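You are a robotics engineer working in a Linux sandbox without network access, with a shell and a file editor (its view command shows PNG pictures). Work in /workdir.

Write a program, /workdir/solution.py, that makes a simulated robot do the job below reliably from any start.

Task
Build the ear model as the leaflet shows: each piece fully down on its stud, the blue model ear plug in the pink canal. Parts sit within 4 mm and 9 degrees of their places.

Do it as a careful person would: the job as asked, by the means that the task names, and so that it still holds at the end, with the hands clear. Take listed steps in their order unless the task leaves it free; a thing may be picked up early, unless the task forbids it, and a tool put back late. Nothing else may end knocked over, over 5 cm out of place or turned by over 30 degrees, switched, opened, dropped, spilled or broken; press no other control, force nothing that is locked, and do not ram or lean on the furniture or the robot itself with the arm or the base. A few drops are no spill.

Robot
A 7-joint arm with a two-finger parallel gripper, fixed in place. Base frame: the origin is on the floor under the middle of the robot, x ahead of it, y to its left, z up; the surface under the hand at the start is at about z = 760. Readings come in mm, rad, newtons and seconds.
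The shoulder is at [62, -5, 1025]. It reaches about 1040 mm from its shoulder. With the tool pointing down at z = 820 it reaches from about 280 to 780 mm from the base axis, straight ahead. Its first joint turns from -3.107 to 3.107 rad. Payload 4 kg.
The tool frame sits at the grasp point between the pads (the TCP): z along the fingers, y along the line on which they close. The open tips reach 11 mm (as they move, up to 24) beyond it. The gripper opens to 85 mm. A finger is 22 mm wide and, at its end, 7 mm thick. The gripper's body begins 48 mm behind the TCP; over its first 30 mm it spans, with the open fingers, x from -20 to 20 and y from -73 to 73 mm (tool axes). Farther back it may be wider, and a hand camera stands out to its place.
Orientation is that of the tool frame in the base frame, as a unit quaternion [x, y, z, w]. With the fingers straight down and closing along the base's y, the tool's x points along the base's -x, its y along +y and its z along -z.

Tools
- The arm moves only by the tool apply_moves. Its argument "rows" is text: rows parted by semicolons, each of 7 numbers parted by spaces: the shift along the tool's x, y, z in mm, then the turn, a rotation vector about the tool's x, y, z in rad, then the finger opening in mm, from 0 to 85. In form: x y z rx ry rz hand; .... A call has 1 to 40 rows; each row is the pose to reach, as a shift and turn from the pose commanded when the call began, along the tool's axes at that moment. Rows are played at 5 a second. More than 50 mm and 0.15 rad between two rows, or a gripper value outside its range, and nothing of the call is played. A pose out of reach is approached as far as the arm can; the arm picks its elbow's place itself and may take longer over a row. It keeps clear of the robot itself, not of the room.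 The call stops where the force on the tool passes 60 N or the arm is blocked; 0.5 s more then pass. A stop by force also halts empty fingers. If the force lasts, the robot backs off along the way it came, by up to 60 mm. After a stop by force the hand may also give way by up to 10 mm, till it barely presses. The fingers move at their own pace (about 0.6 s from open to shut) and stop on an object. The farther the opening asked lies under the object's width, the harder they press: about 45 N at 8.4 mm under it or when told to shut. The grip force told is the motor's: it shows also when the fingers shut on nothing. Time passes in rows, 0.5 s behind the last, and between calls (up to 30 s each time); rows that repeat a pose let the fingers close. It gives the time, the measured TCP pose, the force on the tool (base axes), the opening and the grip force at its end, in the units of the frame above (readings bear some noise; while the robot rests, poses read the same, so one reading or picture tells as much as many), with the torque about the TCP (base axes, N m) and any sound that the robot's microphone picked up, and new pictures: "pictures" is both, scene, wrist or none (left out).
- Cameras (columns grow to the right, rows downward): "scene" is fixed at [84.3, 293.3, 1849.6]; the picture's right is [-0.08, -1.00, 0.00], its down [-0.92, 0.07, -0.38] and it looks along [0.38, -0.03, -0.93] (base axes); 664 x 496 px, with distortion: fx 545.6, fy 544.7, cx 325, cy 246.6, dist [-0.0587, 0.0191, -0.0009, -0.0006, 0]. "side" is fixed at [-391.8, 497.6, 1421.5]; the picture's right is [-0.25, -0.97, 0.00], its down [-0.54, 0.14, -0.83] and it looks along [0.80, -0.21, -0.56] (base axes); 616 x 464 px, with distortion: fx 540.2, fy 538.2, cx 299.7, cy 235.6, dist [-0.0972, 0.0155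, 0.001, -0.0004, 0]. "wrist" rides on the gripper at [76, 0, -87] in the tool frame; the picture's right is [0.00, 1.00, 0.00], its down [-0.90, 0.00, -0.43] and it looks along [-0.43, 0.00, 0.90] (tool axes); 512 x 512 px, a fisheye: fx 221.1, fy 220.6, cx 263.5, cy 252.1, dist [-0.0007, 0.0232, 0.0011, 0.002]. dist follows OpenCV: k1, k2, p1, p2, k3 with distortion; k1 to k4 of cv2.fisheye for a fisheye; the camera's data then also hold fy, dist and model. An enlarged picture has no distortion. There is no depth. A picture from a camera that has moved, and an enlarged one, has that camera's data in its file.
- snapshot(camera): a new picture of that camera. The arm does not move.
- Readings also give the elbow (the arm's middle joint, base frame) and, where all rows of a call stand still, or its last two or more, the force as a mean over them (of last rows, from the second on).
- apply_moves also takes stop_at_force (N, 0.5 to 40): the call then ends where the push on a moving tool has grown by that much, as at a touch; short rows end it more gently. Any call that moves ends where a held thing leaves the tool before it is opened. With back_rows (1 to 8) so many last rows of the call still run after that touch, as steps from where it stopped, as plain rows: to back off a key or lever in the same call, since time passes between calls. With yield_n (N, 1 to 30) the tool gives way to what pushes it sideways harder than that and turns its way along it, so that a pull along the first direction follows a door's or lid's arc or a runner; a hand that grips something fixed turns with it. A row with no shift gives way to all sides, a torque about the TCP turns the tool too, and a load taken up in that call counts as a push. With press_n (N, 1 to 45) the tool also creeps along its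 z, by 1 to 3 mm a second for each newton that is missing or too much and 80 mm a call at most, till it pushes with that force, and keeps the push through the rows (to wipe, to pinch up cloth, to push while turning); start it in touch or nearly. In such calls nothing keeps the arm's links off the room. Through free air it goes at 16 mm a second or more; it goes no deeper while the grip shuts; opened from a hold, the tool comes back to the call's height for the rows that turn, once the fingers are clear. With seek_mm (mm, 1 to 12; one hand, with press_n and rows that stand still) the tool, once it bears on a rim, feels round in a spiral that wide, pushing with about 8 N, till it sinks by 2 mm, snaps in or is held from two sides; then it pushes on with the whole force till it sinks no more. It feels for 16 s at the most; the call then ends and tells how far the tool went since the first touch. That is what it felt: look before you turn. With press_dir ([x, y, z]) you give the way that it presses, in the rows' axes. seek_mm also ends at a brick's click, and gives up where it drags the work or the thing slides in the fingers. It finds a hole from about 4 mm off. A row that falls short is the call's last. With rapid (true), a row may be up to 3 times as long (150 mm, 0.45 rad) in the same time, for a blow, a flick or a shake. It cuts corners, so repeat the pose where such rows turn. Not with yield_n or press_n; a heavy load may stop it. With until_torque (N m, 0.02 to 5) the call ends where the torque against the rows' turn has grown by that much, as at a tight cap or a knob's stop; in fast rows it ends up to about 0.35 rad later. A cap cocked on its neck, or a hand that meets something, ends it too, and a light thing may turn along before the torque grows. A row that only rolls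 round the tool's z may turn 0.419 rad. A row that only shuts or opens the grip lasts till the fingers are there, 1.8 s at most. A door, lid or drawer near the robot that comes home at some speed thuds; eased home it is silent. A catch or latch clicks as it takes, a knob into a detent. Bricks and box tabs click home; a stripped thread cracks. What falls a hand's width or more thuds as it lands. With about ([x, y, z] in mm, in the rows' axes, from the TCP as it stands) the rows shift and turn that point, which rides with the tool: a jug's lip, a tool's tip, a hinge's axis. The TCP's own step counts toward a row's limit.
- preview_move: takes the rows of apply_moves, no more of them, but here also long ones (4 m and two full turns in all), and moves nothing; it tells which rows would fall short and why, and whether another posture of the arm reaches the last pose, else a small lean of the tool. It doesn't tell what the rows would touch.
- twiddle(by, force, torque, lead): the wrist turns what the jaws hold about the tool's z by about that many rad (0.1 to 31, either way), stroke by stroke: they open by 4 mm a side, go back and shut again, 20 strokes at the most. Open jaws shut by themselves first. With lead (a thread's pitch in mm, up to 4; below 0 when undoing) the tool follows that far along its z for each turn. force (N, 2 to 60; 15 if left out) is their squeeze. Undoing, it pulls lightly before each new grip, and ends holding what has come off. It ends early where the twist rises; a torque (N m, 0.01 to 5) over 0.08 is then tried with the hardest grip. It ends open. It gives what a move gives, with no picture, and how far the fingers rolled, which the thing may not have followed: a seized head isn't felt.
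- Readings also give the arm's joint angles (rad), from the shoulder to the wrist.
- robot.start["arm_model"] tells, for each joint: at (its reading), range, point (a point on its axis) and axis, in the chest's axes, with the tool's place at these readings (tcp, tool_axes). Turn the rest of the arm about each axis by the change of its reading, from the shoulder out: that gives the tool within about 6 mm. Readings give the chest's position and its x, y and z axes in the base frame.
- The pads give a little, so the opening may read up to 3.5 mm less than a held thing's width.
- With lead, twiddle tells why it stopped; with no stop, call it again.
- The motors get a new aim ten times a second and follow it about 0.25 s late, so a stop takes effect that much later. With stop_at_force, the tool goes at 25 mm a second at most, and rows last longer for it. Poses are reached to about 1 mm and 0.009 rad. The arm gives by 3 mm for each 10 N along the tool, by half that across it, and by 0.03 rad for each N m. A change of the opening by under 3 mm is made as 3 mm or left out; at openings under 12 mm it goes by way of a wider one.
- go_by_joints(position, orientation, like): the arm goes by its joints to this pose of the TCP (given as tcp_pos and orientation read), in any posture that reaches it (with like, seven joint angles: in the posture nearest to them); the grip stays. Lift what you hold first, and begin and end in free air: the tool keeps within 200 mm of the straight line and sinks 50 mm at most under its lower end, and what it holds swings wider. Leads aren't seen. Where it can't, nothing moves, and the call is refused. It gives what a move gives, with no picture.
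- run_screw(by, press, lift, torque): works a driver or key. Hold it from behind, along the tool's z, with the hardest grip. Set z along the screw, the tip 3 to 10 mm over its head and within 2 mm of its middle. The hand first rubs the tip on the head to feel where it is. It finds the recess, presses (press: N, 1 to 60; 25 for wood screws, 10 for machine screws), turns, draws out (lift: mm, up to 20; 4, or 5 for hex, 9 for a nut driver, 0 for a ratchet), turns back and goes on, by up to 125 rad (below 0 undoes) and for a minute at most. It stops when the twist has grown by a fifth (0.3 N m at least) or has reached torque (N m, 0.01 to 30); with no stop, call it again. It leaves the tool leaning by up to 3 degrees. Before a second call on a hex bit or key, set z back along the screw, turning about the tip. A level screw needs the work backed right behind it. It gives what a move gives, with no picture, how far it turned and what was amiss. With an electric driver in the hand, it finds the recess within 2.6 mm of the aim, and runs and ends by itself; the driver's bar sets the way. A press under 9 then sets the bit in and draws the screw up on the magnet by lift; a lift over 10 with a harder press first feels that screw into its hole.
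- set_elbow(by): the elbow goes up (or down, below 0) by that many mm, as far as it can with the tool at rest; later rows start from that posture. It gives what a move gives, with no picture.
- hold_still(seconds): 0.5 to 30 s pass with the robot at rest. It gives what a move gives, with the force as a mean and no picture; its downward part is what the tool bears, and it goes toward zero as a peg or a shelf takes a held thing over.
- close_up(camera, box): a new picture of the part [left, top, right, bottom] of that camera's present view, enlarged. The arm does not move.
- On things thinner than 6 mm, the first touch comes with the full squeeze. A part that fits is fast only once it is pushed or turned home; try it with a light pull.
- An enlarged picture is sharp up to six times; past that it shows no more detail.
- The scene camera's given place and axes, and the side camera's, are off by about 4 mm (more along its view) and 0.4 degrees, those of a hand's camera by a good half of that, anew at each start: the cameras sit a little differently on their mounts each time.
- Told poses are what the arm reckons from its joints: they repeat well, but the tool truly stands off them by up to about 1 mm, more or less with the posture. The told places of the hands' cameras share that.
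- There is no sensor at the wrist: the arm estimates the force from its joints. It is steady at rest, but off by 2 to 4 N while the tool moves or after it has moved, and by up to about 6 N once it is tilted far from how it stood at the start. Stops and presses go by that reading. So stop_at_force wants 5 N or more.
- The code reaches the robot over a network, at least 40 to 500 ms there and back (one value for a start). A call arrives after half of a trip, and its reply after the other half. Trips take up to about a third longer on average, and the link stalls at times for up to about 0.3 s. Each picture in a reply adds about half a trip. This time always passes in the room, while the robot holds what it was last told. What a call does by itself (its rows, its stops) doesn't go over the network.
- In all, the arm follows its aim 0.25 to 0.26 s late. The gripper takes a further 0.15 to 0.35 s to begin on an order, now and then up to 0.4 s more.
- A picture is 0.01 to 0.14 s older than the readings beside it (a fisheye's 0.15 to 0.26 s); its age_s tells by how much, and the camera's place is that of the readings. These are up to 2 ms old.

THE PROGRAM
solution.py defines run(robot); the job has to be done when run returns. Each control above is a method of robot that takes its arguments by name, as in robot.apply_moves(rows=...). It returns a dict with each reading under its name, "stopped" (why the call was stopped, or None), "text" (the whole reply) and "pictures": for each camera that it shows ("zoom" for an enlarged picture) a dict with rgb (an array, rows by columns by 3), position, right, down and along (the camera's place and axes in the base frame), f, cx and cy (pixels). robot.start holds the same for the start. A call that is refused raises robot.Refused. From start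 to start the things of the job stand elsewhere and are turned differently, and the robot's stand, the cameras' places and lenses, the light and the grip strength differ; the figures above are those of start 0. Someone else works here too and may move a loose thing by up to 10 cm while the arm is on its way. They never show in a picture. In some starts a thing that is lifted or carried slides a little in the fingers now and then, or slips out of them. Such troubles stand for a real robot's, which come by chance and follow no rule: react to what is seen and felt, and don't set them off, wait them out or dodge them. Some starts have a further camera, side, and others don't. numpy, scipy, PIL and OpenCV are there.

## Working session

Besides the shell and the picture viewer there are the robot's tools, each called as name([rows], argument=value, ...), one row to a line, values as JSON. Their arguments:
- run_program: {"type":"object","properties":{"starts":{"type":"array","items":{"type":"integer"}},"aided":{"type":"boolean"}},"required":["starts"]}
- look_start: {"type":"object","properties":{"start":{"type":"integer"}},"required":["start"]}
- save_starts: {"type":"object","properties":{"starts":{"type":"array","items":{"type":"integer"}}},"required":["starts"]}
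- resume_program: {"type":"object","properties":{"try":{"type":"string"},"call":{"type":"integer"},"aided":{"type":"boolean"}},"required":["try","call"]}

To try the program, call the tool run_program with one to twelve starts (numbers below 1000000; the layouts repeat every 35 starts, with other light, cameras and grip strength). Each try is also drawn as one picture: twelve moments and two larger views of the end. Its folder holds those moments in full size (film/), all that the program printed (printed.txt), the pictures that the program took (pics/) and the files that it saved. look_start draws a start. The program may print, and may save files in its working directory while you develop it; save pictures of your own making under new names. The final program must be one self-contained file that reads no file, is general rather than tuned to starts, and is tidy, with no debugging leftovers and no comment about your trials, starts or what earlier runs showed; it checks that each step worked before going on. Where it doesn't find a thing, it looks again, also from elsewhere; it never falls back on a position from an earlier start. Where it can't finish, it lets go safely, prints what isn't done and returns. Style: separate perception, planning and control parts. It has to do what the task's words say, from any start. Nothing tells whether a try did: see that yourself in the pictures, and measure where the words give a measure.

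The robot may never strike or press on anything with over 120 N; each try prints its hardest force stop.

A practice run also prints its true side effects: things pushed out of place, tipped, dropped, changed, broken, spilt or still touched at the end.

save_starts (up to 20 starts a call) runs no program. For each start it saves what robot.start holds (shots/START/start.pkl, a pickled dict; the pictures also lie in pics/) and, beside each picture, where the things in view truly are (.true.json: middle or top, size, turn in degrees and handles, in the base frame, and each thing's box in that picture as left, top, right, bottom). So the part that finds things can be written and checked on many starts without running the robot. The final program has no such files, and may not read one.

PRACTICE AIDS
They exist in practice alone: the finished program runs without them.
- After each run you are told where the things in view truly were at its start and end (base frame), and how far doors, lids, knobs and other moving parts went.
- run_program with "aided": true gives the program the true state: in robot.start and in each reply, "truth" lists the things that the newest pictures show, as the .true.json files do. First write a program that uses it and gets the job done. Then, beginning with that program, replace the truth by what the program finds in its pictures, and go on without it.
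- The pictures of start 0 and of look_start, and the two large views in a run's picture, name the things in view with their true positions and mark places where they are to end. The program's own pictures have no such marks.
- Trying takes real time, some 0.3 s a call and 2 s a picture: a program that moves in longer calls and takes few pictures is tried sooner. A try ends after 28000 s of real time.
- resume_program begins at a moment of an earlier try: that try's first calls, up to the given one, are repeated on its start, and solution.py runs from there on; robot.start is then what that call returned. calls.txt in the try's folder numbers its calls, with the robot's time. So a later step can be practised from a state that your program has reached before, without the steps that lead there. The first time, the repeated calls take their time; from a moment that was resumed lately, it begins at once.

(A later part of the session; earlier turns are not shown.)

```bash
cd /workdir && cat dev/src/10_geometry.py dev/src/20_kit.py dev/src/25_hand.py dev/src/40_reach.py
```

```text
"""Builds the ear model: finds each piece, grips it and seats it on its stud.

Parts of this file: geometry helpers, descriptions of the kit and the hand,
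perception, planning, control, and the job itself. Units are mm, rad and N.
Poses are 4 x 4 matrices in the robot's base frame unless said otherwise.
"""
import itertools
import string
from dataclasses import dataclass, replace
from functools import cache, cached_property

import cv2
import numpy as np
from scipy import ndimage
from scipy.optimize import least_squares
from scipy.spatial import ConvexHull, cKDTree
from scipy.spatial.transform import Rotation

# ======================================================================
# Geometry helpers
# ======================================================================

DEG = np.pi / 180
UP = np.array([0.0, 0.0, 1.0])


def pose(rotation=np.eye(3), position=(0, 0, 0)):
    matrix = np.eye(4)
    matrix[:3, :3] = rotation
    matrix[:3, 3] = position
    return matrix


def shift(x=0.0, y=0.0, z=0.0):
    return pose(position=(x, y, z))


def turn(x=0.0, y=0.0, z=0.0):
    """The pose that turns by this rotation vector."""
    return pose(cv2.Rodrigues(np.array([x, y, z], float))[0])


def twist(vector):
    """The pose made of a shift (first three numbers) and a turn (last three)."""
    return shift(*vector[:3]) @ turn(*vector[3:])


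def inverse(frame):
    return pose(frame[:3, :3].T, -frame[:3, :3].T @ frame[:3, 3])


def apply(frame, points):
    return np.asarray(points) @ frame[:3, :3].T + frame[:3, 3]


def rotation_vector(frame):
    return Rotation.from_matrix(frame[:3, :3]).as_rotvec()


def difference(first, second):
    """Distance and angle between two poses."""
    relative = inverse(first) @ second
    return np.linalg.norm(relative[:3, 3]), np.linalg.norm(rotation_vector(relative))


def tilt_of(frame):
    return np.arccos(np.clip(frame[2, 2], -1, 1))


def yaw_of(frame):
    return np.arctan2(frame[1, 0] - frame[0, 1], frame[0, 0] + frame[1, 1])


def unit(vectors):
    return vectors / (np.linalg.norm(vectors, axis=-1, keepdims=True) + 1e-12)


def wrap(angle):
    return (angle + np.pi) % (2 * np.pi) - np.pi


def turn_onto(source, target):
    """The shortest turn that brings one direction onto another."""
    axis = np.cross(source, target)
    angle = np.arctan2(np.linalg.norm(axis), np.dot(source, target))
    if np.linalg.norm(axis) < 1e-9:
        axis = np.cross(source, np.roll(source, 1) * (1, -1, 2))
    return turn(*unit(axis) * angle)


def with_height(points, z=0.0):
    return np.column_stack([points, np.broadcast_to(z, len(points))])


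def resample(polygon, step):
    """Evenly spaced points round a closed polygon."""
    closed = np.vstack([polygon, polygon[:1]])
    length = np.r_[0, np.cumsum(np.linalg.norm(np.diff(closed, axis=0), axis=1))]
    at = np.linspace(0, length[-1], max(8, int(length[-1] / step)), endpoint=False)
    return np.column_stack([np.interp(at, length, closed[:, k]) for k in (0, 1)])


def outward_normals(polygon, span=1):
    tangent = np.roll(polygon, -span, 0) - np.roll(polygon, span, 0)
    following = np.roll(polygon, -1, 0)
    area = np.sum(polygon[:, 0] * following[:, 1] - polygon[:, 1] * following[:, 0])
    return unit(tangent[:, ::-1] * (1, -1)) * np.sign(area)


def rectangle(x0, y0, x1, y1):
    return np.array([(x0, y0), (x1, y0), (x1, y1), (x0, y1)], float)


def polygon_from(text):
    return np.array(text.replace(',', ' ').split(), float).reshape(-1, 2)


def sample(image, pixels):
    """Image values at fractional (column, row) places, given as a 2-D array."""
    pixels = pixels.astype(np.float32)
    return cv2.remap(image, pixels[..., 0], pixels[..., 1], cv2.INTER_LINEAR,
                     borderMode=cv2.BORDER_REPLICATE)


def disc(radius):
    size = 2 * max(1, int(round(radius))) + 1
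    return cv2.getStructuringElement(cv2.MORPH_ELLIPSE, (size, size))


def largest_contour(mask):
    contours = cv2.findContours(mask.astype(np.uint8), cv2.RETR_EXTERNAL,
                                cv2.CHAIN_APPROX_NONE)[0]
    return max(contours, key=len)[:, 0].astype(float)


def outside(polygon, points):
    """How far each point lies outside a polygon; below zero within it."""
    contour = polygon.astype(np.float32)
    return -np.array([cv2.pointPolygonTest(contour, (float(p[0]), float(p[1])), True) for p in points])


def grid_within(polygon, step):
    axes = [np.arange(low, high, step) for low, high in zip(polygon.min(0), polygon.max(0))]
    grid = np.stack(np.meshgrid(*axes), -1).reshape(-1, 2)
    return grid[outside(polygon, grid) < 0]


def ring(centre, radius, count=16):
    """Points on a level circle."""
    angles = np.arange(count) * 2 * np.pi / count
    return centre + radius * with_height(np.column_stack([np.cos(angles), np.sin(angles)]))


def behind_boxes(frame, boxes, eye, points):
    """Which points are hidden from an eye by boxes, given by low and high corners in a frame."""
    origin = apply(inverse(frame), eye)
    way = apply(inverse(frame), points) - origin
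    way[np.abs(way) < 1e-9] = 1e-9
    hidden = np.zeros(len(points), bool)
    for low, high in boxes:
        first, second = (low - origin) / way, (high - origin) / way
        enter = np.minimum(first, second).max(1)
        hidden |= (enter < np.maximum(first, second).min(1)) & (enter > 0) & (enter < 1)
    return hidden


def box_distances(boxes, points):
    """Each point's distance from the nearest box; below zero inside one."""
    excess = np.maximum(boxes[:, None, 0] - points, points - boxes[:, None, 1])
    return (np.linalg.norm(np.maximum(excess, 0), axis=2) + np.minimum(excess.max(2), 0)).min(0)


# ======================================================================
# The kit. The model frame lies on the base plate, at its middle: x runs
# from the outer ear to the nerve, y away from the label.
# ======================================================================

PLATE = rectangle(-160, -83, 160, 83)
PLATE_THICKNESS = 14.0
BOARD = rectangle(-335, -150, 335, 150)
BOARD_THICKNESS = 8.0
STUD = rectangle(-4, -2.5, 4, 2.5)
STUD_HEIGHT = 6.0
RELIEF_SYMBOLS = string.digits + string.ascii_uppercase + string.ascii_lowercase


class Piece:
    """A piece, in a frame at the mouth of its socket that has the model's axes once seated.

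    The outline is its footprint. The relief is the height of its top on an even grid
    over the outline's bounds: a word for each row, a symbol for each 0.3 mm above 9 mm.
    """

    def __init__(self, name, colour, seat, stud_angle, rounding, outline, relief):
        self.name = name
        self.colour = np.array(colour, float)
        self.seat = shift(*seat)
        self.socket = apply(turn(z=stud_angle * DEG), with_height(STUD))
        self.rounding = rounding
        self.outline = polygon_from(outline)
        self.relief = 9 + 0.3 * np.array([[RELIEF_SYMBOLS.index(symbol) for symbol in row]
                                          for row in relief.split()])
        self.area = cv2.contourArea(self.outline.astype(np.float32))
        self.length = 2 * cv2.minEnclosingCircle(self.outline.astype(np.float32))[1]
        self.spacing = 0.9 if self.length > 100 else 0.5

    def top(self, places, inset):
        """Height of the top at places that lie so far inside the outline."""
        cells = (places - self.outline.min(0)) / np.ptp(self.outline, axis=0)
        height = ndimage.map_coordinates(self.relief.T, (cells * (np.array(self.relief.T.shape) - 1)).T,
                                         order=1, mode='nearest')
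        short = np.maximum(self.rounding - inset, 0)
        return height - self.rounding + np.sqrt(self.rounding ** 2 - short ** 2)

    def skin(self, step):
        """Points all over the piece, about this far apart."""
        rim, inner = resample(self.outline, step), grid_within(self.outline, step)
        rings = [rim - outward_normals(rim) * inset for inset in (0.1, 0.35, 0.8) if inset > step / 6]
        upper = np.vstack([*rings, inner])
        wall = self.top(rim, 0)
        return np.vstack([with_height(upper, self.top(upper, -outside(self.outline, upper))),
                          *(with_height(rim, wall * share)
                            for share in np.linspace(0, 1, int(wall.max() / step) + 2)),
                          with_height(inner)])

    @cached_property
    def surface(self):
        return self.skin(self.spacing)

    @cached_property
    def cloud(self):
        return self.skin(3 * self.spacing)

    @cached_property
    def hull(self):
        return ConvexHull(self.cloud)

    @cached_property
    def corners(self):
        return self.cloud[self.hull.vertices]

    @cached_property
    def footprint(self):
        """The half planes of the outline's convex hull."""
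        return ConvexHull(self.outline).equations

    @cached_property
    def middle(self):
        """The centre of mass."""
        inner = grid_within(self.outline, 1.0)
        height = self.top(inner, -outside(self.outline, inner))
        return np.average(with_height(inner, height / 2), axis=0, weights=height)

    @cached_property
    def radius(self):
        return np.linalg.norm(self.corners - self.middle, axis=1).max()

    @cached_property
    def rests(self):
        """The turns in which the piece can lie still on a flat top; upright comes first."""
        arms = self.corners - self.middle
        rocked = np.array([(turn(z=angle) @ turn(x=6 * DEG))[:3, :3] @ -UP
                           for angle in np.arange(0, 360, 30) * DEG])
        rests = [np.eye(4)]
        faces = self.hull.equations
        feet = self.middle - faces[:, :3] * (faces @ [*self.middle, 1])[:, None]
        for down in faces[(feet @ faces[:, :3].T + faces[:, 3]).max(1) < 0.01, :3]:
            if all(apply(rest, down)[2] > -np.cos(14 * DEG) for rest in rests):
                rest = turn_onto(down, -UP)
                if (apply(rest, arms) @ rocked.T).max(0).min() > (arms @ down).max():
                    rests.append(rest)
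        return rests


def outline_on_plate(piece, margin=0.0):
    rim = resample(piece.outline, 0.5)
    return rim + margin * outward_normals(rim, 2) + piece.seat[:2, 3]


def rounded_rectangle(x0, y0, x1, y1, radius):
    centres = np.repeat(rectangle(x0 + radius, y0 + radius, x1 - radius, y1 - radius), 5, axis=0)
    angles = np.pi + np.add.outer(np.arange(4), np.linspace(0, 1, 5)).ravel() * np.pi / 2
    return centres + radius * np.column_stack([np.cos(angles), np.sin(angles)])


# What is printed on the plate, from the lowest layer up. Each place of a piece is printed too.
BOARD_COLOUR, PLATE_COLOUR = (80, 62, 48), (232, 226, 218)
PLACE_COLOUR, LINE_COLOUR = (218, 204, 178), (135, 108, 85)
PRINT = {
    'bone': ((205, 182, 138), polygon_from('''
        155,-71.7 150,-76 144.5,-78.1 21,-78 -25,-74.6 -69,-68.1 -91,-61.5 -98.8,-48.7 -92.8,70.7
        -89.5,75.6 55,77.7 144.5,77.7 150,75.6 155,71.4''')),
    'band': ((215, 172, 113), rounded_rectangle(-92.8, -62.1, -73.8, 73.8, 4)),
    'cavity': ((190, 138, 122), polygon_from('''
        49.8,51.9 53.9,49.4 57.9,45.7 61.8,41.2 67.6,27.8 68,22.2 59.3,-3.6 43.6,-23.4 39,-27
        20,-28.5 17,-27 12.3,-23.5 10.3,-21 7,4 8,12 2.5,17.5 -0.3,22.5 -1.9,28.4 -1.9,34.9
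        -0.8,39.6 2.4,45.9 7,50.7 11.3,53.5 17.6,55.7 30.5,56.1 37.8,55.7 45,53.7''')),
    'label': ((32, 60, 88), rounded_rectangle(-67.1, -73, 19.1, -54.9, 3.2)),
}


# ======================================================================
# The hand, in the tool frame
# ======================================================================

FULL_GAP = 85.0
PAD_HALF_WIDTH = 11.0
PAD_LENGTH = 37.5
POINTING_DOWN = pose(np.diag([-1.0, 1.0, -1.0]))
CAMERA_MOUNT = pose(np.array([[0, -0.9027, -0.4303], [1, 0, 0], [0, -0.4303, 0.9027]]),
                    (75.65, 0, -86.9))
WIDEST_SIGHT = 58 * DEG     # an enlarged picture's corners must stay this near the camera's axis
WRIST_BOXES = np.array([
    [(60, -16, -116), (97, 16, -80)],       # camera
    [(-57, -18, -121), (-30, 18, -81)],     # cable block
    [(30, -49, -161), (77, 49, -138)],      # wrist's sensor head
    [(-46, -46, -370), (46, 46, -100)],     # flange and wrist
], float)


def tip_reach(gap):
    """How far the finger tips stand beyond the TCP; they swing on links."""
    return np.sqrt(57.15 ** 2 - (gap / 2 - 5.3) ** 2) - 32.7


def gripper_boxes(gap):
    """Low and high corners of both pads, pad holders and knuckles, and of the palm."""
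    inner, tip = gap / 2, tip_reach(gap)
    right = np.array([
        [(-PAD_HALF_WIDTH, inner, tip - PAD_LENGTH), (PAD_HALF_WIDTH, inner + 7, tip)],
        [(-7.5, inner + 7, tip - 45), (7.5, inner + 13.5, tip - 6)],
        [(-18, inner + 0.5, tip - 70), (18, inner + 32, tip - 39)],
    ])
    left = right * (1, -1, 1)
    left[:, :, 1] = left[:, ::-1, 1]
    return np.vstack([right, left, [[(-20, -45, -100), (20, 45, -48)]]])


def box_corners(boxes):
    picks = np.array(list(itertools.product((0, 1), repeat=3)))
    return boxes[:, picks, np.arange(3)].reshape(-1, 3)


def hand_boxes(gap):
    return np.vstack([gripper_boxes(gap), WRIST_BOXES])


def padded_boxes(gap):
    """The hand's boxes with a safety margin round the camera and the wrist."""
    return np.vstack([gripper_boxes(gap), WRIST_BOXES + [[-6.0], [6.0]]])


def hand_corners(gap):
    return box_corners(hand_boxes(gap))


def behind_hand(tool, gap, eye, points):
    return behind_boxes(tool, gripper_boxes(gap) + [[-0.5], [0.5]], eye, points)


# ======================================================================
# Planning: what the arm reaches, its routes, and where to look from
# ======================================================================

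TABLE_HEIGHT = 760.0
SHOULDER = np.array([60.0, 0.0, 1025.0])
UPPER_ARM, FOREARM, HAND_LENGTH = 420.8, 314.4, 309.5
# The part of each joint's range that is used, clear of its stops and of singular postures.
JOINT_LOW = np.array([-2.5, 0.12, -1.0, 0.22, -1.9, 0.22, -2.85])
JOINT_HIGH = np.array([2.5, 2.0, 1.0, 2.5, 1.9, 1.95, 2.85])
JOINT_MARGIN = np.array([0.3, 0.2, 0.3, 0.15, 0.6, 0.25, 0.4])


def posture(tool):
    """The joint angles for a tool pose with the elbow at its highest; None if too far."""
    x, y, z = tool[:3, 3] - HAND_LENGTH * tool[:3, 2] - SHOULDER
    bend = (x * x + y * y + z * z - UPPER_ARM ** 2 - FOREARM ** 2) / (2 * UPPER_ARM * FOREARM)
    if abs(bend) > 1:
        return None
    heading, elbow = np.arctan2(y, x), np.arccos(bend)
    lift = np.arctan2(np.hypot(x, y), z) - np.arctan2(FOREARM * np.sin(elbow), UPPER_ARM + FOREARM * bend)
    hand = (turn(z=heading) @ turn(y=lift + elbow))[:3, :3].T @ tool[:3, :3]
    return np.array([heading, lift, 0, elbow, -np.arctan2(hand[1, 2], hand[0, 2]),
                     np.arccos(np.clip(hand[2, 2], -1, 1)), wrap(np.pi - np.arctan2(hand[2, 1], -hand[2, 0]))])


def strain(*tools):
    """0 for poses that are all reached with ease, more near a limit, infinite beyond one."""
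    worst = 0.0
    for joints in map(posture, tools):
        room = -1 if joints is None else np.min(
            np.minimum(joints - JOINT_LOW, JOINT_HIGH - joints) / JOINT_MARGIN)
        if room < 0:
            return np.inf
        worst = max(worst, 1 - room)
    return worst


def bearing(position):
    return np.arctan2(position[1] - SHOULDER[1], position[0] - SHOULDER[0])


def lean_of(tool):
    return np.arccos(np.clip(-tool[2, 2], -1, 1))


def hand_pose(position, roll=0.0, lean=(0.0, 0.0)):
    """A tool pose. At roll 0 the camera is on the far side; the lean is outward and leftward."""
    return (shift(*position) @ turn(z=bearing(position)) @ turn(lean[1], -lean[0])
            @ turn(z=roll + np.pi) @ POINTING_DOWN)


def roll_and_lean(tool, last_joint):
    """The inverse of hand_pose, with the roll on the same side as the last joint's angle."""
    local = turn(z=-bearing(tool[:3, 3])) @ tool
    leaning = turn_onto(-UP, local[:3, 2])
    roll = yaw_of(inverse(leaning) @ local @ POINTING_DOWN) - np.pi
    vector = rotation_vector(leaning)
    return np.array([last_joint + wrap(roll - last_joint), -vector[1], vector[0]])


def raised(tool, body, floor):
    """The pose, lifted if need be so that the body's points (tool frame) stay above the floor."""
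    return shift(z=max(0, floor - apply(tool, body)[:, 2].min())) @ tool


def route(start, last_joint, end, floor, body):
    """Poses from above the start to above the end that keep the body over the floor."""
    first, last = roll_and_lean(start, last_joint), roll_and_lean(end, posture(end)[6])
    nearest = min(400, *(np.linalg.norm(p[:2, 3] - SHOULDER[:2]) for p in (start, end)))
    distance, angle = difference(start, end)
    poses = []
    for share in np.linspace(0, 1, 2 + int(max(distance / 40, angle / 0.11, abs(last - first)[0] / 0.11))):
        position = start[:3, 3] + share * (end[:3, 3] - start[:3, 3])
        outward = position[:2] - SHOULDER[:2]
        position[:2] = SHOULDER[:2] + unit(outward) * max(np.linalg.norm(outward), nearest)
        roll, *lean = first + share * (last - first)
        tool = raised(hand_pose(position, roll, lean), body, floor)
        while posture(tool) is None or posture(tool)[3] < 0.9 * JOINT_LOW[3]:
            tool = shift(*-2 * unit(tool[:3, 3] - HAND_LENGTH * tool[:3, 2] - SHOULDER)) @ tool
        poses.append(tool)
    return poses


def turning_point(start, end):
    """An easy place between two poses for rolling the upright hand."""
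    middle = (start[:3, 3] + end[:3, 3]) / 2
    outward = middle[:2] - SHOULDER[:2]
    place = SHOULDER[:2] + unit(outward) * np.clip(np.linalg.norm(outward), 300 + 0.7 * max(middle[2] - 860, 0), 620)
    return np.array([*place, middle[2]])


def trespass(tool, gap, zone):
    """How far the hand sticks out of the zone that is known to hold nothing tall.

    Higher up it may stand out farther, as things round the zone lean away from it.
    """
    points = apply(tool, hand_corners(gap))
    allowed = np.minimum(25 + 0.6 * (points[:, 2] - TABLE_HEIGHT), 140)
    return max(0.0, np.max((points[:, :2] @ zone[:, :2].T + zone[:, 2]).max(1) - allowed))


def zone_round(*places):
    """The half planes of the smallest convex zone round the robot and these places."""
    return ConvexHull(np.vstack([SHOULDER[:2], *(np.atleast_2d(p)[:, :2] for p in places)])).equations


def viewpoint(target, radius, camera_offset, zone, floor, now, roll=None, side_lean=0.0):
    """A tool pose that shows a disc round the target, from about this offset to it."""
    roll_now = roll_and_lean(now, 0.0)[0]
    rolls = [roll_now, *np.arange(-2.4, 2.5, 0.6)] if roll is None else [roll]
    outward = turn(z=bearing(target))[:3, 0]
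    rim = ring(target, radius)
    choices = [(abs(pull) / 25 + abs(lean) / 0.25 + 0.3 * abs(roll - roll_now) + 0.2 * abs(roll), pull, lean, roll)
               for pull in (0, -30, -60, -100, 30, 60, 100, 150, 220)
               for lean in (0, -0.2, -0.4, 0.2, 0.4, 0.6) for roll in rolls]
    best, least = None, np.inf
    for cost, pull, lean, roll in sorted(choices):
        if cost > least:
            break
        tool = hand_pose(target + camera_offset - pull * outward, roll, (lean, side_lean))
        tool = raised(tool @ shift(*-CAMERA_MOUNT[:3, 3]), hand_corners(FULL_GAP), floor)
        camera = tool @ CAMERA_MOUNT
        cost += (2 * strain(tool) + trespass(tool, FULL_GAP, zone) / 4
                 + 12 * np.mean(behind_hand(tool, FULL_GAP, camera[:3, 3], rim))
                 + 12 * np.mean(unit(apply(inverse(camera), rim))[:, 2] < np.cos(WIDEST_SIGHT - 4 * DEG)))
        if cost < least:
            best, least = tool, cost
    return best
```

```bash
cd /workdir && cat dev/src/30_view.py dev/src/34_pieces.py
```

```text
# ======================================================================
# Perception: pictures, and fitting a model to the edges in them
# ======================================================================

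def told_pose(picture):
    """A camera's pose as its picture gives it."""
    u, _, vt = np.linalg.svd(np.column_stack([picture[k] for k in ('right', 'down', 'along')]))
    return pose(u @ vt, picture['position'])


class View:
    """A picture with its camera, and the hand as it stood when it was taken."""

    def __init__(self, picture, camera=None, tool=None, gap=None):
        self.picture = picture
        self.rgb = picture['rgb']
        self.camera = told_pose(picture) if camera is None else camera
        self.tool, self.gap = tool, gap
        self.screens = []
        self.focal = np.array([picture['f'], picture.get('fy', picture['f'])])
        self.centre = np.array([picture['cx'], picture['cy']])
        self.size = np.array(self.rgb.shape[1::-1])

    def project(self, points):
        local = (np.atleast_2d(points) - self.camera[:3, 3]) @ self.camera[:3, :3]
        model = self.picture.get('model')
        if model == 'fisheye':
            radius = np.hypot(local[:, 0], local[:, 1]) + 1e-9
            angle = np.arctan2(radius, local[:, 2])
            bent = angle * np.polyval([*self.picture['dist'][3::-1], 1], angle ** 2)
            plane = local[:, :2] * (bent / radius)[:, None]
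        else:
            plane = local[:, :2] / np.maximum(local[:, 2:], 1e-3)
            if model:
                k1, k2 = self.picture['dist'][:2]
                square = np.minimum((plane ** 2).sum(1, keepdims=True), 1.0)
                plane = plane * (1 + k1 * square + k2 * square ** 2)
        return plane * self.focal + self.centre

    def rays(self, pixels):
        """Directions of sight of an enlarged picture's pixels."""
        return unit(with_height((pixels - self.centre) / self.focal, 1.0) @ self.camera[:3, :3].T)

    def scale(self, point):
        """Pixels to the mm at this point of an enlarged picture."""
        return self.focal[0] / max((point - self.camera[:3, 3]) @ self.camera[:3, 2], 1.0)

    def contains(self, pixels, margin=2):
        return ((pixels > margin) & (pixels < self.size - 1 - margin)).all(-1)

    def hidden(self, points):
        """Which points lie behind the hand or behind a screen (a frame with boxes)."""
        hidden = np.zeros(len(points), bool)
        if self.tool is not None:
            hidden |= behind_hand(self.tool, self.gap, self.camera[:3, 3], points)
        for frame, boxes in self.screens:
            hidden |= behind_boxes(frame, boxes, self.camera[:3, 3], points)
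        return hidden

    def flatten(self, frame, half_size, cell):
        """The plane z = 0 of a frame as a top view (rows along y), and its valid cells."""
        xs, ys = (np.arange(-h, h + cell / 2, cell) for h in half_size)
        grid = np.stack(np.meshgrid(xs, ys), -1)
        points = apply(frame, with_height(grid.reshape(-1, 2)))
        pixels = self.project(points).reshape(grid.shape)
        valid = self.contains(pixels)
        if self.tool is not None:
            valid &= ~behind_hand(self.tool, self.gap, self.camera[:3, 3], points).reshape(valid.shape)
        return sample(self.rgb, pixels), valid

    @cached_property
    def colour(self):
        return log_colour(cv2.GaussianBlur(self.rgb.astype(np.float32), (0, 0), 0.9))

    @cached_property
    def colour_bins(self):
        index = (self.colour - (2.0, -1.3, -1.2)) / (0.15, 0.04, 0.05)
        index = np.clip(index, 0, np.array(COLOUR_BINS) - 1).astype(int)
        return np.ravel_multi_index(np.moveaxis(index, -1, 0), COLOUR_BINS)

    def likeness(self, inside, outside):
        """For each pixel, how much more its colour is like one region than like another."""
        shares = []
        for region in (inside, outside):
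            counts = np.bincount(self.colour_bins[region], minlength=np.prod(COLOUR_BINS))
            counts = counts.reshape(COLOUR_BINS).astype(np.float32) / max(region.sum(), 1)
            shares.append(ndimage.gaussian_filter(counts, 0.8) + 1e-6)
        return (shares[0] / (shares[0] + shares[1])).ravel()[self.colour_bins]


COLOUR_BINS = (25, 68, 64)


def log_colour(rgb):
    """Brightness, red against green and green against blue, as logarithms."""
    red, green, blue = np.moveaxis(np.log(np.asarray(rgb, np.float32) + 10), -1, 0)
    return np.stack([(red + green + blue) / 3, red - green, green - blue], -1)


@dataclass
class Matches:
    """Model points, each with the plane through a camera in which it was seen."""
    points: np.ndarray
    normals: np.ndarray
    levels: np.ndarray
    weights: np.ndarray

    @classmethod
    def seen(cls, view, points, pixels, directions, weights):
        along = directions[:, ::-1] * (-1, 1)
        normals = unit(np.cross(view.rays(pixels + along), view.rays(pixels)))
        return cls(points, normals, normals @ view.camera[:3, 3], weights)

    @classmethod
    def none(cls):
        return cls(*np.zeros((2, 0, 3)), *np.zeros((2, 0)))

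    @classmethod
    def joined(cls, parts):
        return cls(*(np.concatenate(field) for field in zip(*(vars(p).values() for p in parts))))

    def misses(self, frame):
        return (apply(frame, self.points) * self.normals).sum(1) - self.levels

    def share(self, frame, tolerance):
        """The part of the points that fit this pose; a mere handful never counts as much."""
        fits = self.weights * np.exp(-(self.misses(frame) / tolerance) ** 2)
        return fits.sum() / max(len(fits), 40)


@dataclass
class Prior:
    """An expected pose, with the spread of shifts and turns along the given axes."""
    frame: np.ndarray
    spread: tuple
    axes: np.ndarray


def solve_pose(frame, matches, tolerance, prior):
    """The pose that puts the model points into their planes; stray ones count little."""
    firmness = np.kron(np.eye(2), prior.axes.T) / np.array(prior.spread)[:, None]
    for _ in range(3):
        miss = matches.misses(frame)
        arms = matches.points @ frame[:3, :3].T
        slopes = np.hstack([matches.normals, np.cross(arms, matches.normals)])
        weights = matches.weights / (1 + (miss / tolerance) ** 2) ** 2 / tolerance ** 2 / 4
        away = np.r_[frame[:3, 3] - prior.frame[:3, 3],
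                     rotation_vector(frame @ inverse(prior.frame))]
        step = -np.linalg.solve(slopes.T @ (slopes * weights[:, None]) + firmness.T @ firmness,
                                slopes.T @ (weights * miss) + firmness.T @ firmness @ away)
        frame = pose(turn(*step[3:])[:3, :3] @ frame[:3, :3], frame[:3, 3] + step[:3])
    return frame


def profiles(image, pixels, directions, offsets):
    """Image values along short lines through the pixels, smoothed across the lines."""
    lines = pixels[:, None] + directions[:, None] * offsets[:, None]
    across = directions[:, None, ::-1] * (-1, 1)
    return sum(sample(image, lines + across * k) for k in (-1.2, 0, 1.2)) / 3


def peaks(scores, offsets):
    """Place and height of the highest score in each row, between the samples."""
    best = np.clip(scores.argmax(1), 1, len(offsets) - 2)
    left, top, right = (scores[np.arange(len(best)), best + k] for k in (-1, 0, 1))
    fraction = np.clip(0.5 * (left - right) / np.minimum(left - 2 * top + right, -1e-9), -1, 1)
    return offsets[best] + fraction * (offsets[1] - offsets[0]), top, best


def silhouette(piece, frame, view):
    """A piece's outline in a picture: its model points, their pixels, outward directions."""
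    pixels = view.project(apply(frame, piece.surface))
    cell = 1.15 * piece.spacing * view.scale(frame[:3, 3])
    corner = pixels.min(0) - 3 * cell
    cells = np.minimum(np.round((pixels - corner) / cell), 600).astype(int)
    mask = np.zeros(cells.max(0)[::-1] + 4, np.uint8)
    mask[cells[:, 1], cells[:, 0]] = 1
    border = ndimage.gaussian_filter1d(largest_contour(mask), 1.5, axis=0, mode='wrap')
    directions = outward_normals(border)
    outer = np.flatnonzero(cv2.erode(mask, np.ones((5, 5)))[cells[:, 1], cells[:, 0]] == 0)
    chosen = outer[cKDTree(pixels[outer]).query((border + 2 * directions) * cell + corner)[1]]
    return piece.surface[chosen], pixels[chosen], directions


def filled(view, outline):
    return cv2.fillPoly(np.zeros(view.size[::-1], np.uint8), [np.round(outline).astype(np.int32)], 1)


def hand_mask(view, point):
    """The pixels where the hand stands in front of things as far away as the point."""
    coarse = np.stack(np.meshgrid(*(np.arange(2, n, 4.0) for n in view.size)), -1)
    reach = np.linalg.norm(point - view.camera[:3, 3]) + 40
    eye = view.camera[:3, 3]
    hidden = behind_hand(view.tool, view.gap, eye, eye + reach * view.rays(coarse.reshape(-1, 2)))
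    hidden = hidden.reshape(coarse.shape[:2]).astype(np.uint8)
    return cv2.resize(hidden, tuple(map(int, view.size)), interpolation=cv2.INTER_NEAREST) > 0


def piece_likeness(piece, frame, view, doubt):
    """Likeness to the piece of each pixel, learnt in and round its expected outline."""
    scale = view.scale(frame[:3, 3])
    mask = filled(view, silhouette(piece, frame, view)[1])
    depth = (cv2.distanceTransform(mask, cv2.DIST_L2, 3)
             - cv2.distanceTransform(1 - mask, cv2.DIST_L2, 3)) / scale
    inside = (depth > min(doubt, 2.0)) & ~hand_mask(view, frame[:3, 3])
    return view.likeness(inside, (depth < -doubt) & (depth > -doubt - 7))


def match_edges(piece, frame, view, likeness, reach):
    """Matches a piece's outline with the colour edges within this many mm of it."""
    points, pixels, directions = silhouette(piece, frame, view)
    keep = view.contains(pixels, 4) & ~view.hidden(apply(frame, points))
    if not keep.any():
        return Matches.none()
    points, pixels, directions = points[keep], pixels[keep], directions[keep]
    scale = view.scale(frame[:3, 3])
    side = max(3, int(round(1.0 * scale / 0.7)))
    count = int(reach * scale / 0.7) + 2
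    offsets = 0.7 * np.arange(-count - side, count + side + 1)
    total = np.cumsum(profiles(likeness, pixels, directions, offsets), 1)
    drop = (2 * total[:, side:-side] - total[:, :-2 * side] - total[:, 2 * side:]) / side
    colours = profiles(view.colour, pixels, directions, offsets) * (1.0, 2.0, 2.0)
    change = np.linalg.norm(colours[:, 2:] - colours[:, :-2], axis=2)[:, side - 1:1 - side]
    offsets = offsets[side:-side]
    nearness = np.exp(-0.5 * (offsets / (reach * scale)) ** 2)
    found, _, best = peaks(change * np.maximum(drop + 0.15, 0.03) * nearness, offsets)
    rows = np.arange(len(best))
    weights = np.clip(1.5 * drop[rows, best] + 0.3, 0, 1) * np.clip(change[rows, best] / 0.05 - 0.3, 0, 1)
    return Matches.seen(view, points, pixels + directions * found[:, None], directions, weights)


def fit_edges(piece, frame, views, prior, reaches=(2.5, 1.5, 1.0, 0.8)):
    """Refines a piece's pose; also gives, per view, the share of its outline that fits."""
    for number, reach in enumerate(reaches):
        if number % 2 == 0:
            likenesses = [piece_likeness(piece, frame, view, 0.5 * reach) for view in views]
        parts = [match_edges(piece, frame, view, likeness, reach)
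                 for view, likeness in zip(views, likenesses)]
        frame = solve_pose(frame, Matches.joined(parts), 0.45 * reach, prior)
    return frame, np.array([part.share(frame, 0.55) for part in parts])


# ======================================================================
# Perception: the pieces
# ======================================================================

TABLE_COLOUR = (129, 114, 91)


@dataclass
class Sighting:
    """A patch of a piece's colour: its rim on a level plane, as seen from an eye."""
    rim: np.ndarray
    place: np.ndarray
    eye: np.ndarray
    score: float


class TopView:
    """A view laid flat at the height of lying pieces, in true colours."""

    def __init__(self, view, cast, plate, centre, radius, cell):
        self.view, self.radius, self.cell = view, radius, cell
        self.frame = shift(centre[0], centre[1], plate[2, 3] - 6)
        top, self.valid = view.flatten(self.frame, (radius, radius), cell)
        self.colours = cv2.GaussianBlur(log_colour(top), (0, 0), 0.8) - cast.astype(np.float32)
        self.known = {}
        self.printed = np.zeros_like(self.valid)
        self.on_plate = self.region(apply(plate, with_height(PLATE * 1.01)))
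        if self.on_plate.any():
            self.on_plate |= self.region(apply(plate, with_height(PLATE, -PLATE_THICKNESS)))
            self.printed = self.like_print(plate) & self.on_plate

    def cells(self, points):
        """Where points show in this view."""
        eye = self.view.camera[:3, 3]
        places = eye + (points - eye) * ((self.frame[2, 3] - eye[2]) / (points[:, 2:] - eye[2]))
        return (places[:, :2] - self.frame[:2, 3] + self.radius) / self.cell

    def places(self, cells):
        return apply(self.frame, with_height(np.atleast_2d(cells) * self.cell - self.radius))

    def region(self, rim):
        return cv2.fillPoly(np.zeros(self.valid.shape, np.uint8), [np.round(self.cells(rim)).astype(np.int32)], 1) > 0

    def shows(self, rim):
        """Whether all round this rim is in view."""
        cells = np.round(self.cells(np.vstack([rim + step for step in ring(np.zeros(3), 12, 4)]))).astype(int)
        return bool(((cells >= 0) & (cells < len(self.valid))).all() and self.valid[cells[:, 1], cells[:, 0]].all())

    def like_print(self, plate):
        """The cells whose hue is that of the plate's print at their place, or next to it."""
        half_size = np.array([170, 93])
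        corners = self.cells(apply(plate, with_height(PLATE))).astype(np.float32)
        warp = cv2.getPerspectiveTransform((PLATE + half_size).astype(np.float32), corners)
        drawing = log_colour(cv2.warpPerspective(draw_plate(half_size, 1.0), warp, self.valid.shape))
        near = disc(2.5 / self.cell)
        excess = np.maximum(self.colours - cv2.dilate(drawing, near), cv2.erode(drawing, near) - self.colours)
        return (excess[..., 1:] < (0.07, 0.12)).all(-1)

    def unlikeness(self, piece):
        """How far each cell's colour is from the piece's, in units of its usual spread."""
        if piece in self.known:
            return self.known[piece]
        wanted = log_colour(piece.colour)
        apart = np.linalg.norm((wanted - log_colour(TABLE_COLOUR))[1:])
        away = self.colours - wanted
        light = np.maximum(away[..., 0] / 0.45, -away[..., 0] / min(0.2 + 1.5 * apart, 0.6))
        hue = np.linalg.norm(away[..., 1:], axis=-1) / (0.035 + 0.14 * apart)
        return self.known.setdefault(piece, np.hypot(light, hue))

    def sightings(self, piece, ignored=None):
        """The patches that may be the piece, the best first."""
        unlikeness = np.minimum(self.unlikeness(piece), 5)
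        usable = self.valid & ~self.printed if ignored is None else self.valid & ~self.printed & ~ignored
        found = []
        for level in (0.9, 1.3, 1.8, 2.4):
            mask = ((unlikeness < level) & usable).astype(np.uint8)
            mask = cv2.morphologyEx(mask, cv2.MORPH_CLOSE, disc(1.2 / self.cell))
            mask = cv2.morphologyEx(mask, cv2.MORPH_OPEN, disc(1.2 / self.cell))
            for contour in cv2.findContours(mask, cv2.RETR_EXTERNAL, cv2.CHAIN_APPROX_NONE)[0]:
                if 0.2 < cv2.contourArea(contour) * self.cell ** 2 / piece.area < 3.5:
                    found.append(self.judge(piece, contour, unlikeness))
        best = []
        for sighting in sorted(found, key=lambda s: -s.score):
            if sighting.score > 0.03 and all(np.linalg.norm(sighting.place - b.place) > 20 for b in best):
                best.append(sighting)
        return best

    def judge(self, piece, contour, unlikeness):
        """Scores a patch by its size, colour, sharp rim, and the bare top round it."""
        patch = cv2.fillPoly(np.zeros(self.valid.shape, np.uint8), [contour], 1)
        beyond = cv2.distanceTransform(1 - patch, cv2.DIST_L2, 3) * self.cell
        inside, rim, round_it = patch > 0, (beyond > 1) & (beyond < 3.5), (beyond > 4) & (beyond < 16)
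        moments = cv2.moments(contour)
        area = moments['m00'] * self.cell ** 2 / piece.area
        length = 2 * cv2.minEnclosingCircle(contour)[1] * self.cell / piece.length
        size = np.exp(-(np.log(area / np.clip(area, 0.9, 1.9)) / 0.45) ** 2
                      - (np.log(length / np.clip(length, 0.95, 1.3)) / 0.22) ** 2)
        typical = np.median(unlikeness[inside])
        sharp = np.clip((np.percentile(unlikeness[rim], 30) - typical) / 1.2, 0, 1) if rim.any() else 0
        bare = (np.abs(self.colours - log_colour(TABLE_COLOUR) + (0.35, 0, 0)) < (0.62, 0.15, 0.17)).all(-1)
        lying = np.clip(2.2 * np.mean((bare | self.on_plate)[round_it]) - 0.8, 0, 1)
        whole = 1.0 if self.valid[rim].all() and not patch[[0, -1]].any() and not patch[:, [0, -1]].any() else 0.3
        return Sighting(self.places(contour[:, 0]), self.places(np.array([moments['m10'], moments['m01']]) / moments['m00'])[0],
                        self.view.camera[:3, 3], size * sharp * lying * whole * np.exp(-(typical / 1.6) ** 2))


def bounding_planes(sightings):
    """Planes through the eyes that touch the patches all round: normals and levels."""
    ways = ring(np.zeros(3), 1.0, 24)
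    normals, levels = [], []
    for sighting in sightings:
        touching = sighting.rim[(sighting.rim @ ways.T).argmax(0)]
        normals.append(unit(np.cross(touching - sighting.eye, np.cross(UP, ways))))
        levels.append(normals[-1] @ sighting.eye)
    return np.vstack(normals), np.concatenate(levels)


def even_directions(count):
    heights = 1 - (2 * np.arange(count) + 1) / count
    angles = np.arange(count) * np.pi * (3 - np.sqrt(5))
    return with_height(np.sqrt(1 - heights ** 2)[:, None] * np.column_stack([np.cos(angles), np.sin(angles)]), heights)


def rough_poses(piece, sightings, attitudes, bench, count):
    """Distinct poses, near these attitudes, in which the piece's hull fills the sighted patches."""
    normals, levels = bounding_planes(sightings)
    yaws = np.array([turn(z=yaw) for yaw in np.arange(0, 360, 10) * DEG])
    trials = []
    for attitude in attitudes:
        turns = yaws @ attitude
        room = levels - (normals @ turns[:, :3, :3] @ piece.corners.T).max(2)
        places = room @ np.linalg.pinv(normals).T
        errors = np.abs(room - places @ normals.T).mean(1)
        dips = np.flatnonzero((errors <= np.roll(errors, 1)) & (errors <= np.roll(errors, -1)))
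        trials += [shift(*places[k]) @ turns[k] for k in dips[np.argsort(errors[dips])[:4]]]
    refined = []
    for frame in trials:
        prior = Prior(frame, (10, 10, 10, 0.15, 0.15, 0.3), np.eye(3))
        for tolerance in (3.0, 2.0, 1.5):
            touching = piece.corners[(normals @ frame[:3, :3] @ piece.corners.T).argmax(1)]
            matches = Matches(touching, normals, levels, np.ones(len(levels)))
            frame = solve_pose(frame, matches, tolerance, prior)
        refined.append((np.abs(matches.misses(frame)).mean() + 0.15 * (tilt_of(frame) > 45 * DEG)
                        + 0.06 * max(0, abs(bench.hovering(piece, frame)) - 3), frame))
    refined.sort(key=lambda entry: entry[0])
    distinct = []
    for error, frame in refined:
        if error < refined[0][0] + 0.6 and all(difference(frame, other)[1] > 14 * DEG for other in distinct):
            distinct.append(frame)
    return distinct[:count]


def socket_evidence(piece, frame, views):
    """Above 0 if a dark socket shows where this pose turns it to a camera; below 0 if not."""
    votes = []
    for view in views:
        if unit(view.camera[:3, 3] - frame[:3, 3]) @ frame[:3, 2] < -0.25:
            mouth, lip = (apply(frame, with_height(resample(piece.socket[:, :2] * size, 1.0))) for size in (0.5, 1.55))
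            if not view.hidden(mouth).any():
                dark, light = (np.median(sample(view.colour, view.project(p)[None])[0, :, 0]) for p in (mouth, lip))
                votes.append(np.clip((light - dark - 0.1) / 0.1, -1, 1))
    return np.mean(votes) if votes else 0.0


@dataclass
class Fit:
    """A pose of a piece, the share of its outline that fits, and its merit among rivals."""
    frame: np.ndarray
    share: float
    merit: float


def fit_free(piece, rough, views, bench):
    frame, shares = fit_edges(piece, rough, views, Prior(rough, (3, 3, 3, 0.1, 0.1, 0.1), np.eye(3)))
    return Fit(frame, shares.mean(), shares.mean() + 0.08 * socket_evidence(piece, frame, views)
               + 0.04 * (tilt_of(frame) < 45 * DEG) - 0.02 * np.clip(abs(bench.hovering(piece, frame)) - 2.5, 0, 8))


def fit_upright(piece, rough, views, bench):
    """Fits a piece as standing on its base on the top under it."""
    middle, upright = apply(rough, piece.middle), turn(z=yaw_of(rough))
    frame = shift(*(middle - apply(upright, piece.middle))[:2], bench.level_under(middle)) @ upright
    frame, shares = fit_edges(piece, frame, views, Prior(frame, (3, 3, 0.4, 1e-4, 1e-4, 0.1), np.eye(3)))
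    return Fit(frame, shares.mean(), shares.mean() + 0.09)


def locate(piece, views, sightings, bench):
    """The best fit of a loose piece to close views: in its likely attitudes, else in any."""
    tipped = [turn(*20 * DEG * way) for way in ring(np.zeros(3), 1.0, 6)]
    fits = []
    for attitudes, count in ((piece.rests + tipped, 8), ([turn_onto(down, -UP) for down in even_directions(70)], 24)):
        free = [fit_free(piece, rough, views, bench) for rough in rough_poses(piece, sightings, attitudes, bench, count)]
        free.sort(key=lambda fit: -fit.merit)
        fits += free + [fit_upright(piece, fit.frame, views, bench) for fit in free[:3] if tilt_of(fit.frame) < 20 * DEG]
        best = max(fits, key=lambda fit: fit.merit)
        if best.merit > (0.8 if tilt_of(best.frame) < 1 * DEG else 0.92):
            break
    gap = bench.hovering(piece, best.frame)
    if tilt_of(best.frame) > 1 * DEG and abs(gap) < 3.5:
        frame = shift(z=-gap) @ best.frame
        best.frame, _ = fit_edges(piece, frame, views, Prior(frame, (2, 2, 0.4, 0.02, 0.02, 0.05), np.eye(3)), (1.2, 0.8))
    return best


def covered_by(view, placed):
    """The pixels that these pieces, each with its pose, hide or touch."""
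    mask = np.zeros(view.size[::-1], np.uint8)
    for piece, frame in placed:
        pixels = view.project(apply(frame, piece.surface[::3]))
        pixels = np.round(pixels[view.contains(pixels, 0)]).astype(int)
        spots = np.zeros_like(mask)
        spots[pixels[:, 1], pixels[:, 0]] = 1
        if len(pixels):
            mask |= cv2.dilate(spots, disc(min(2.0 * view.scale(frame[:3, 3]), 25)))
    return mask > 0
```

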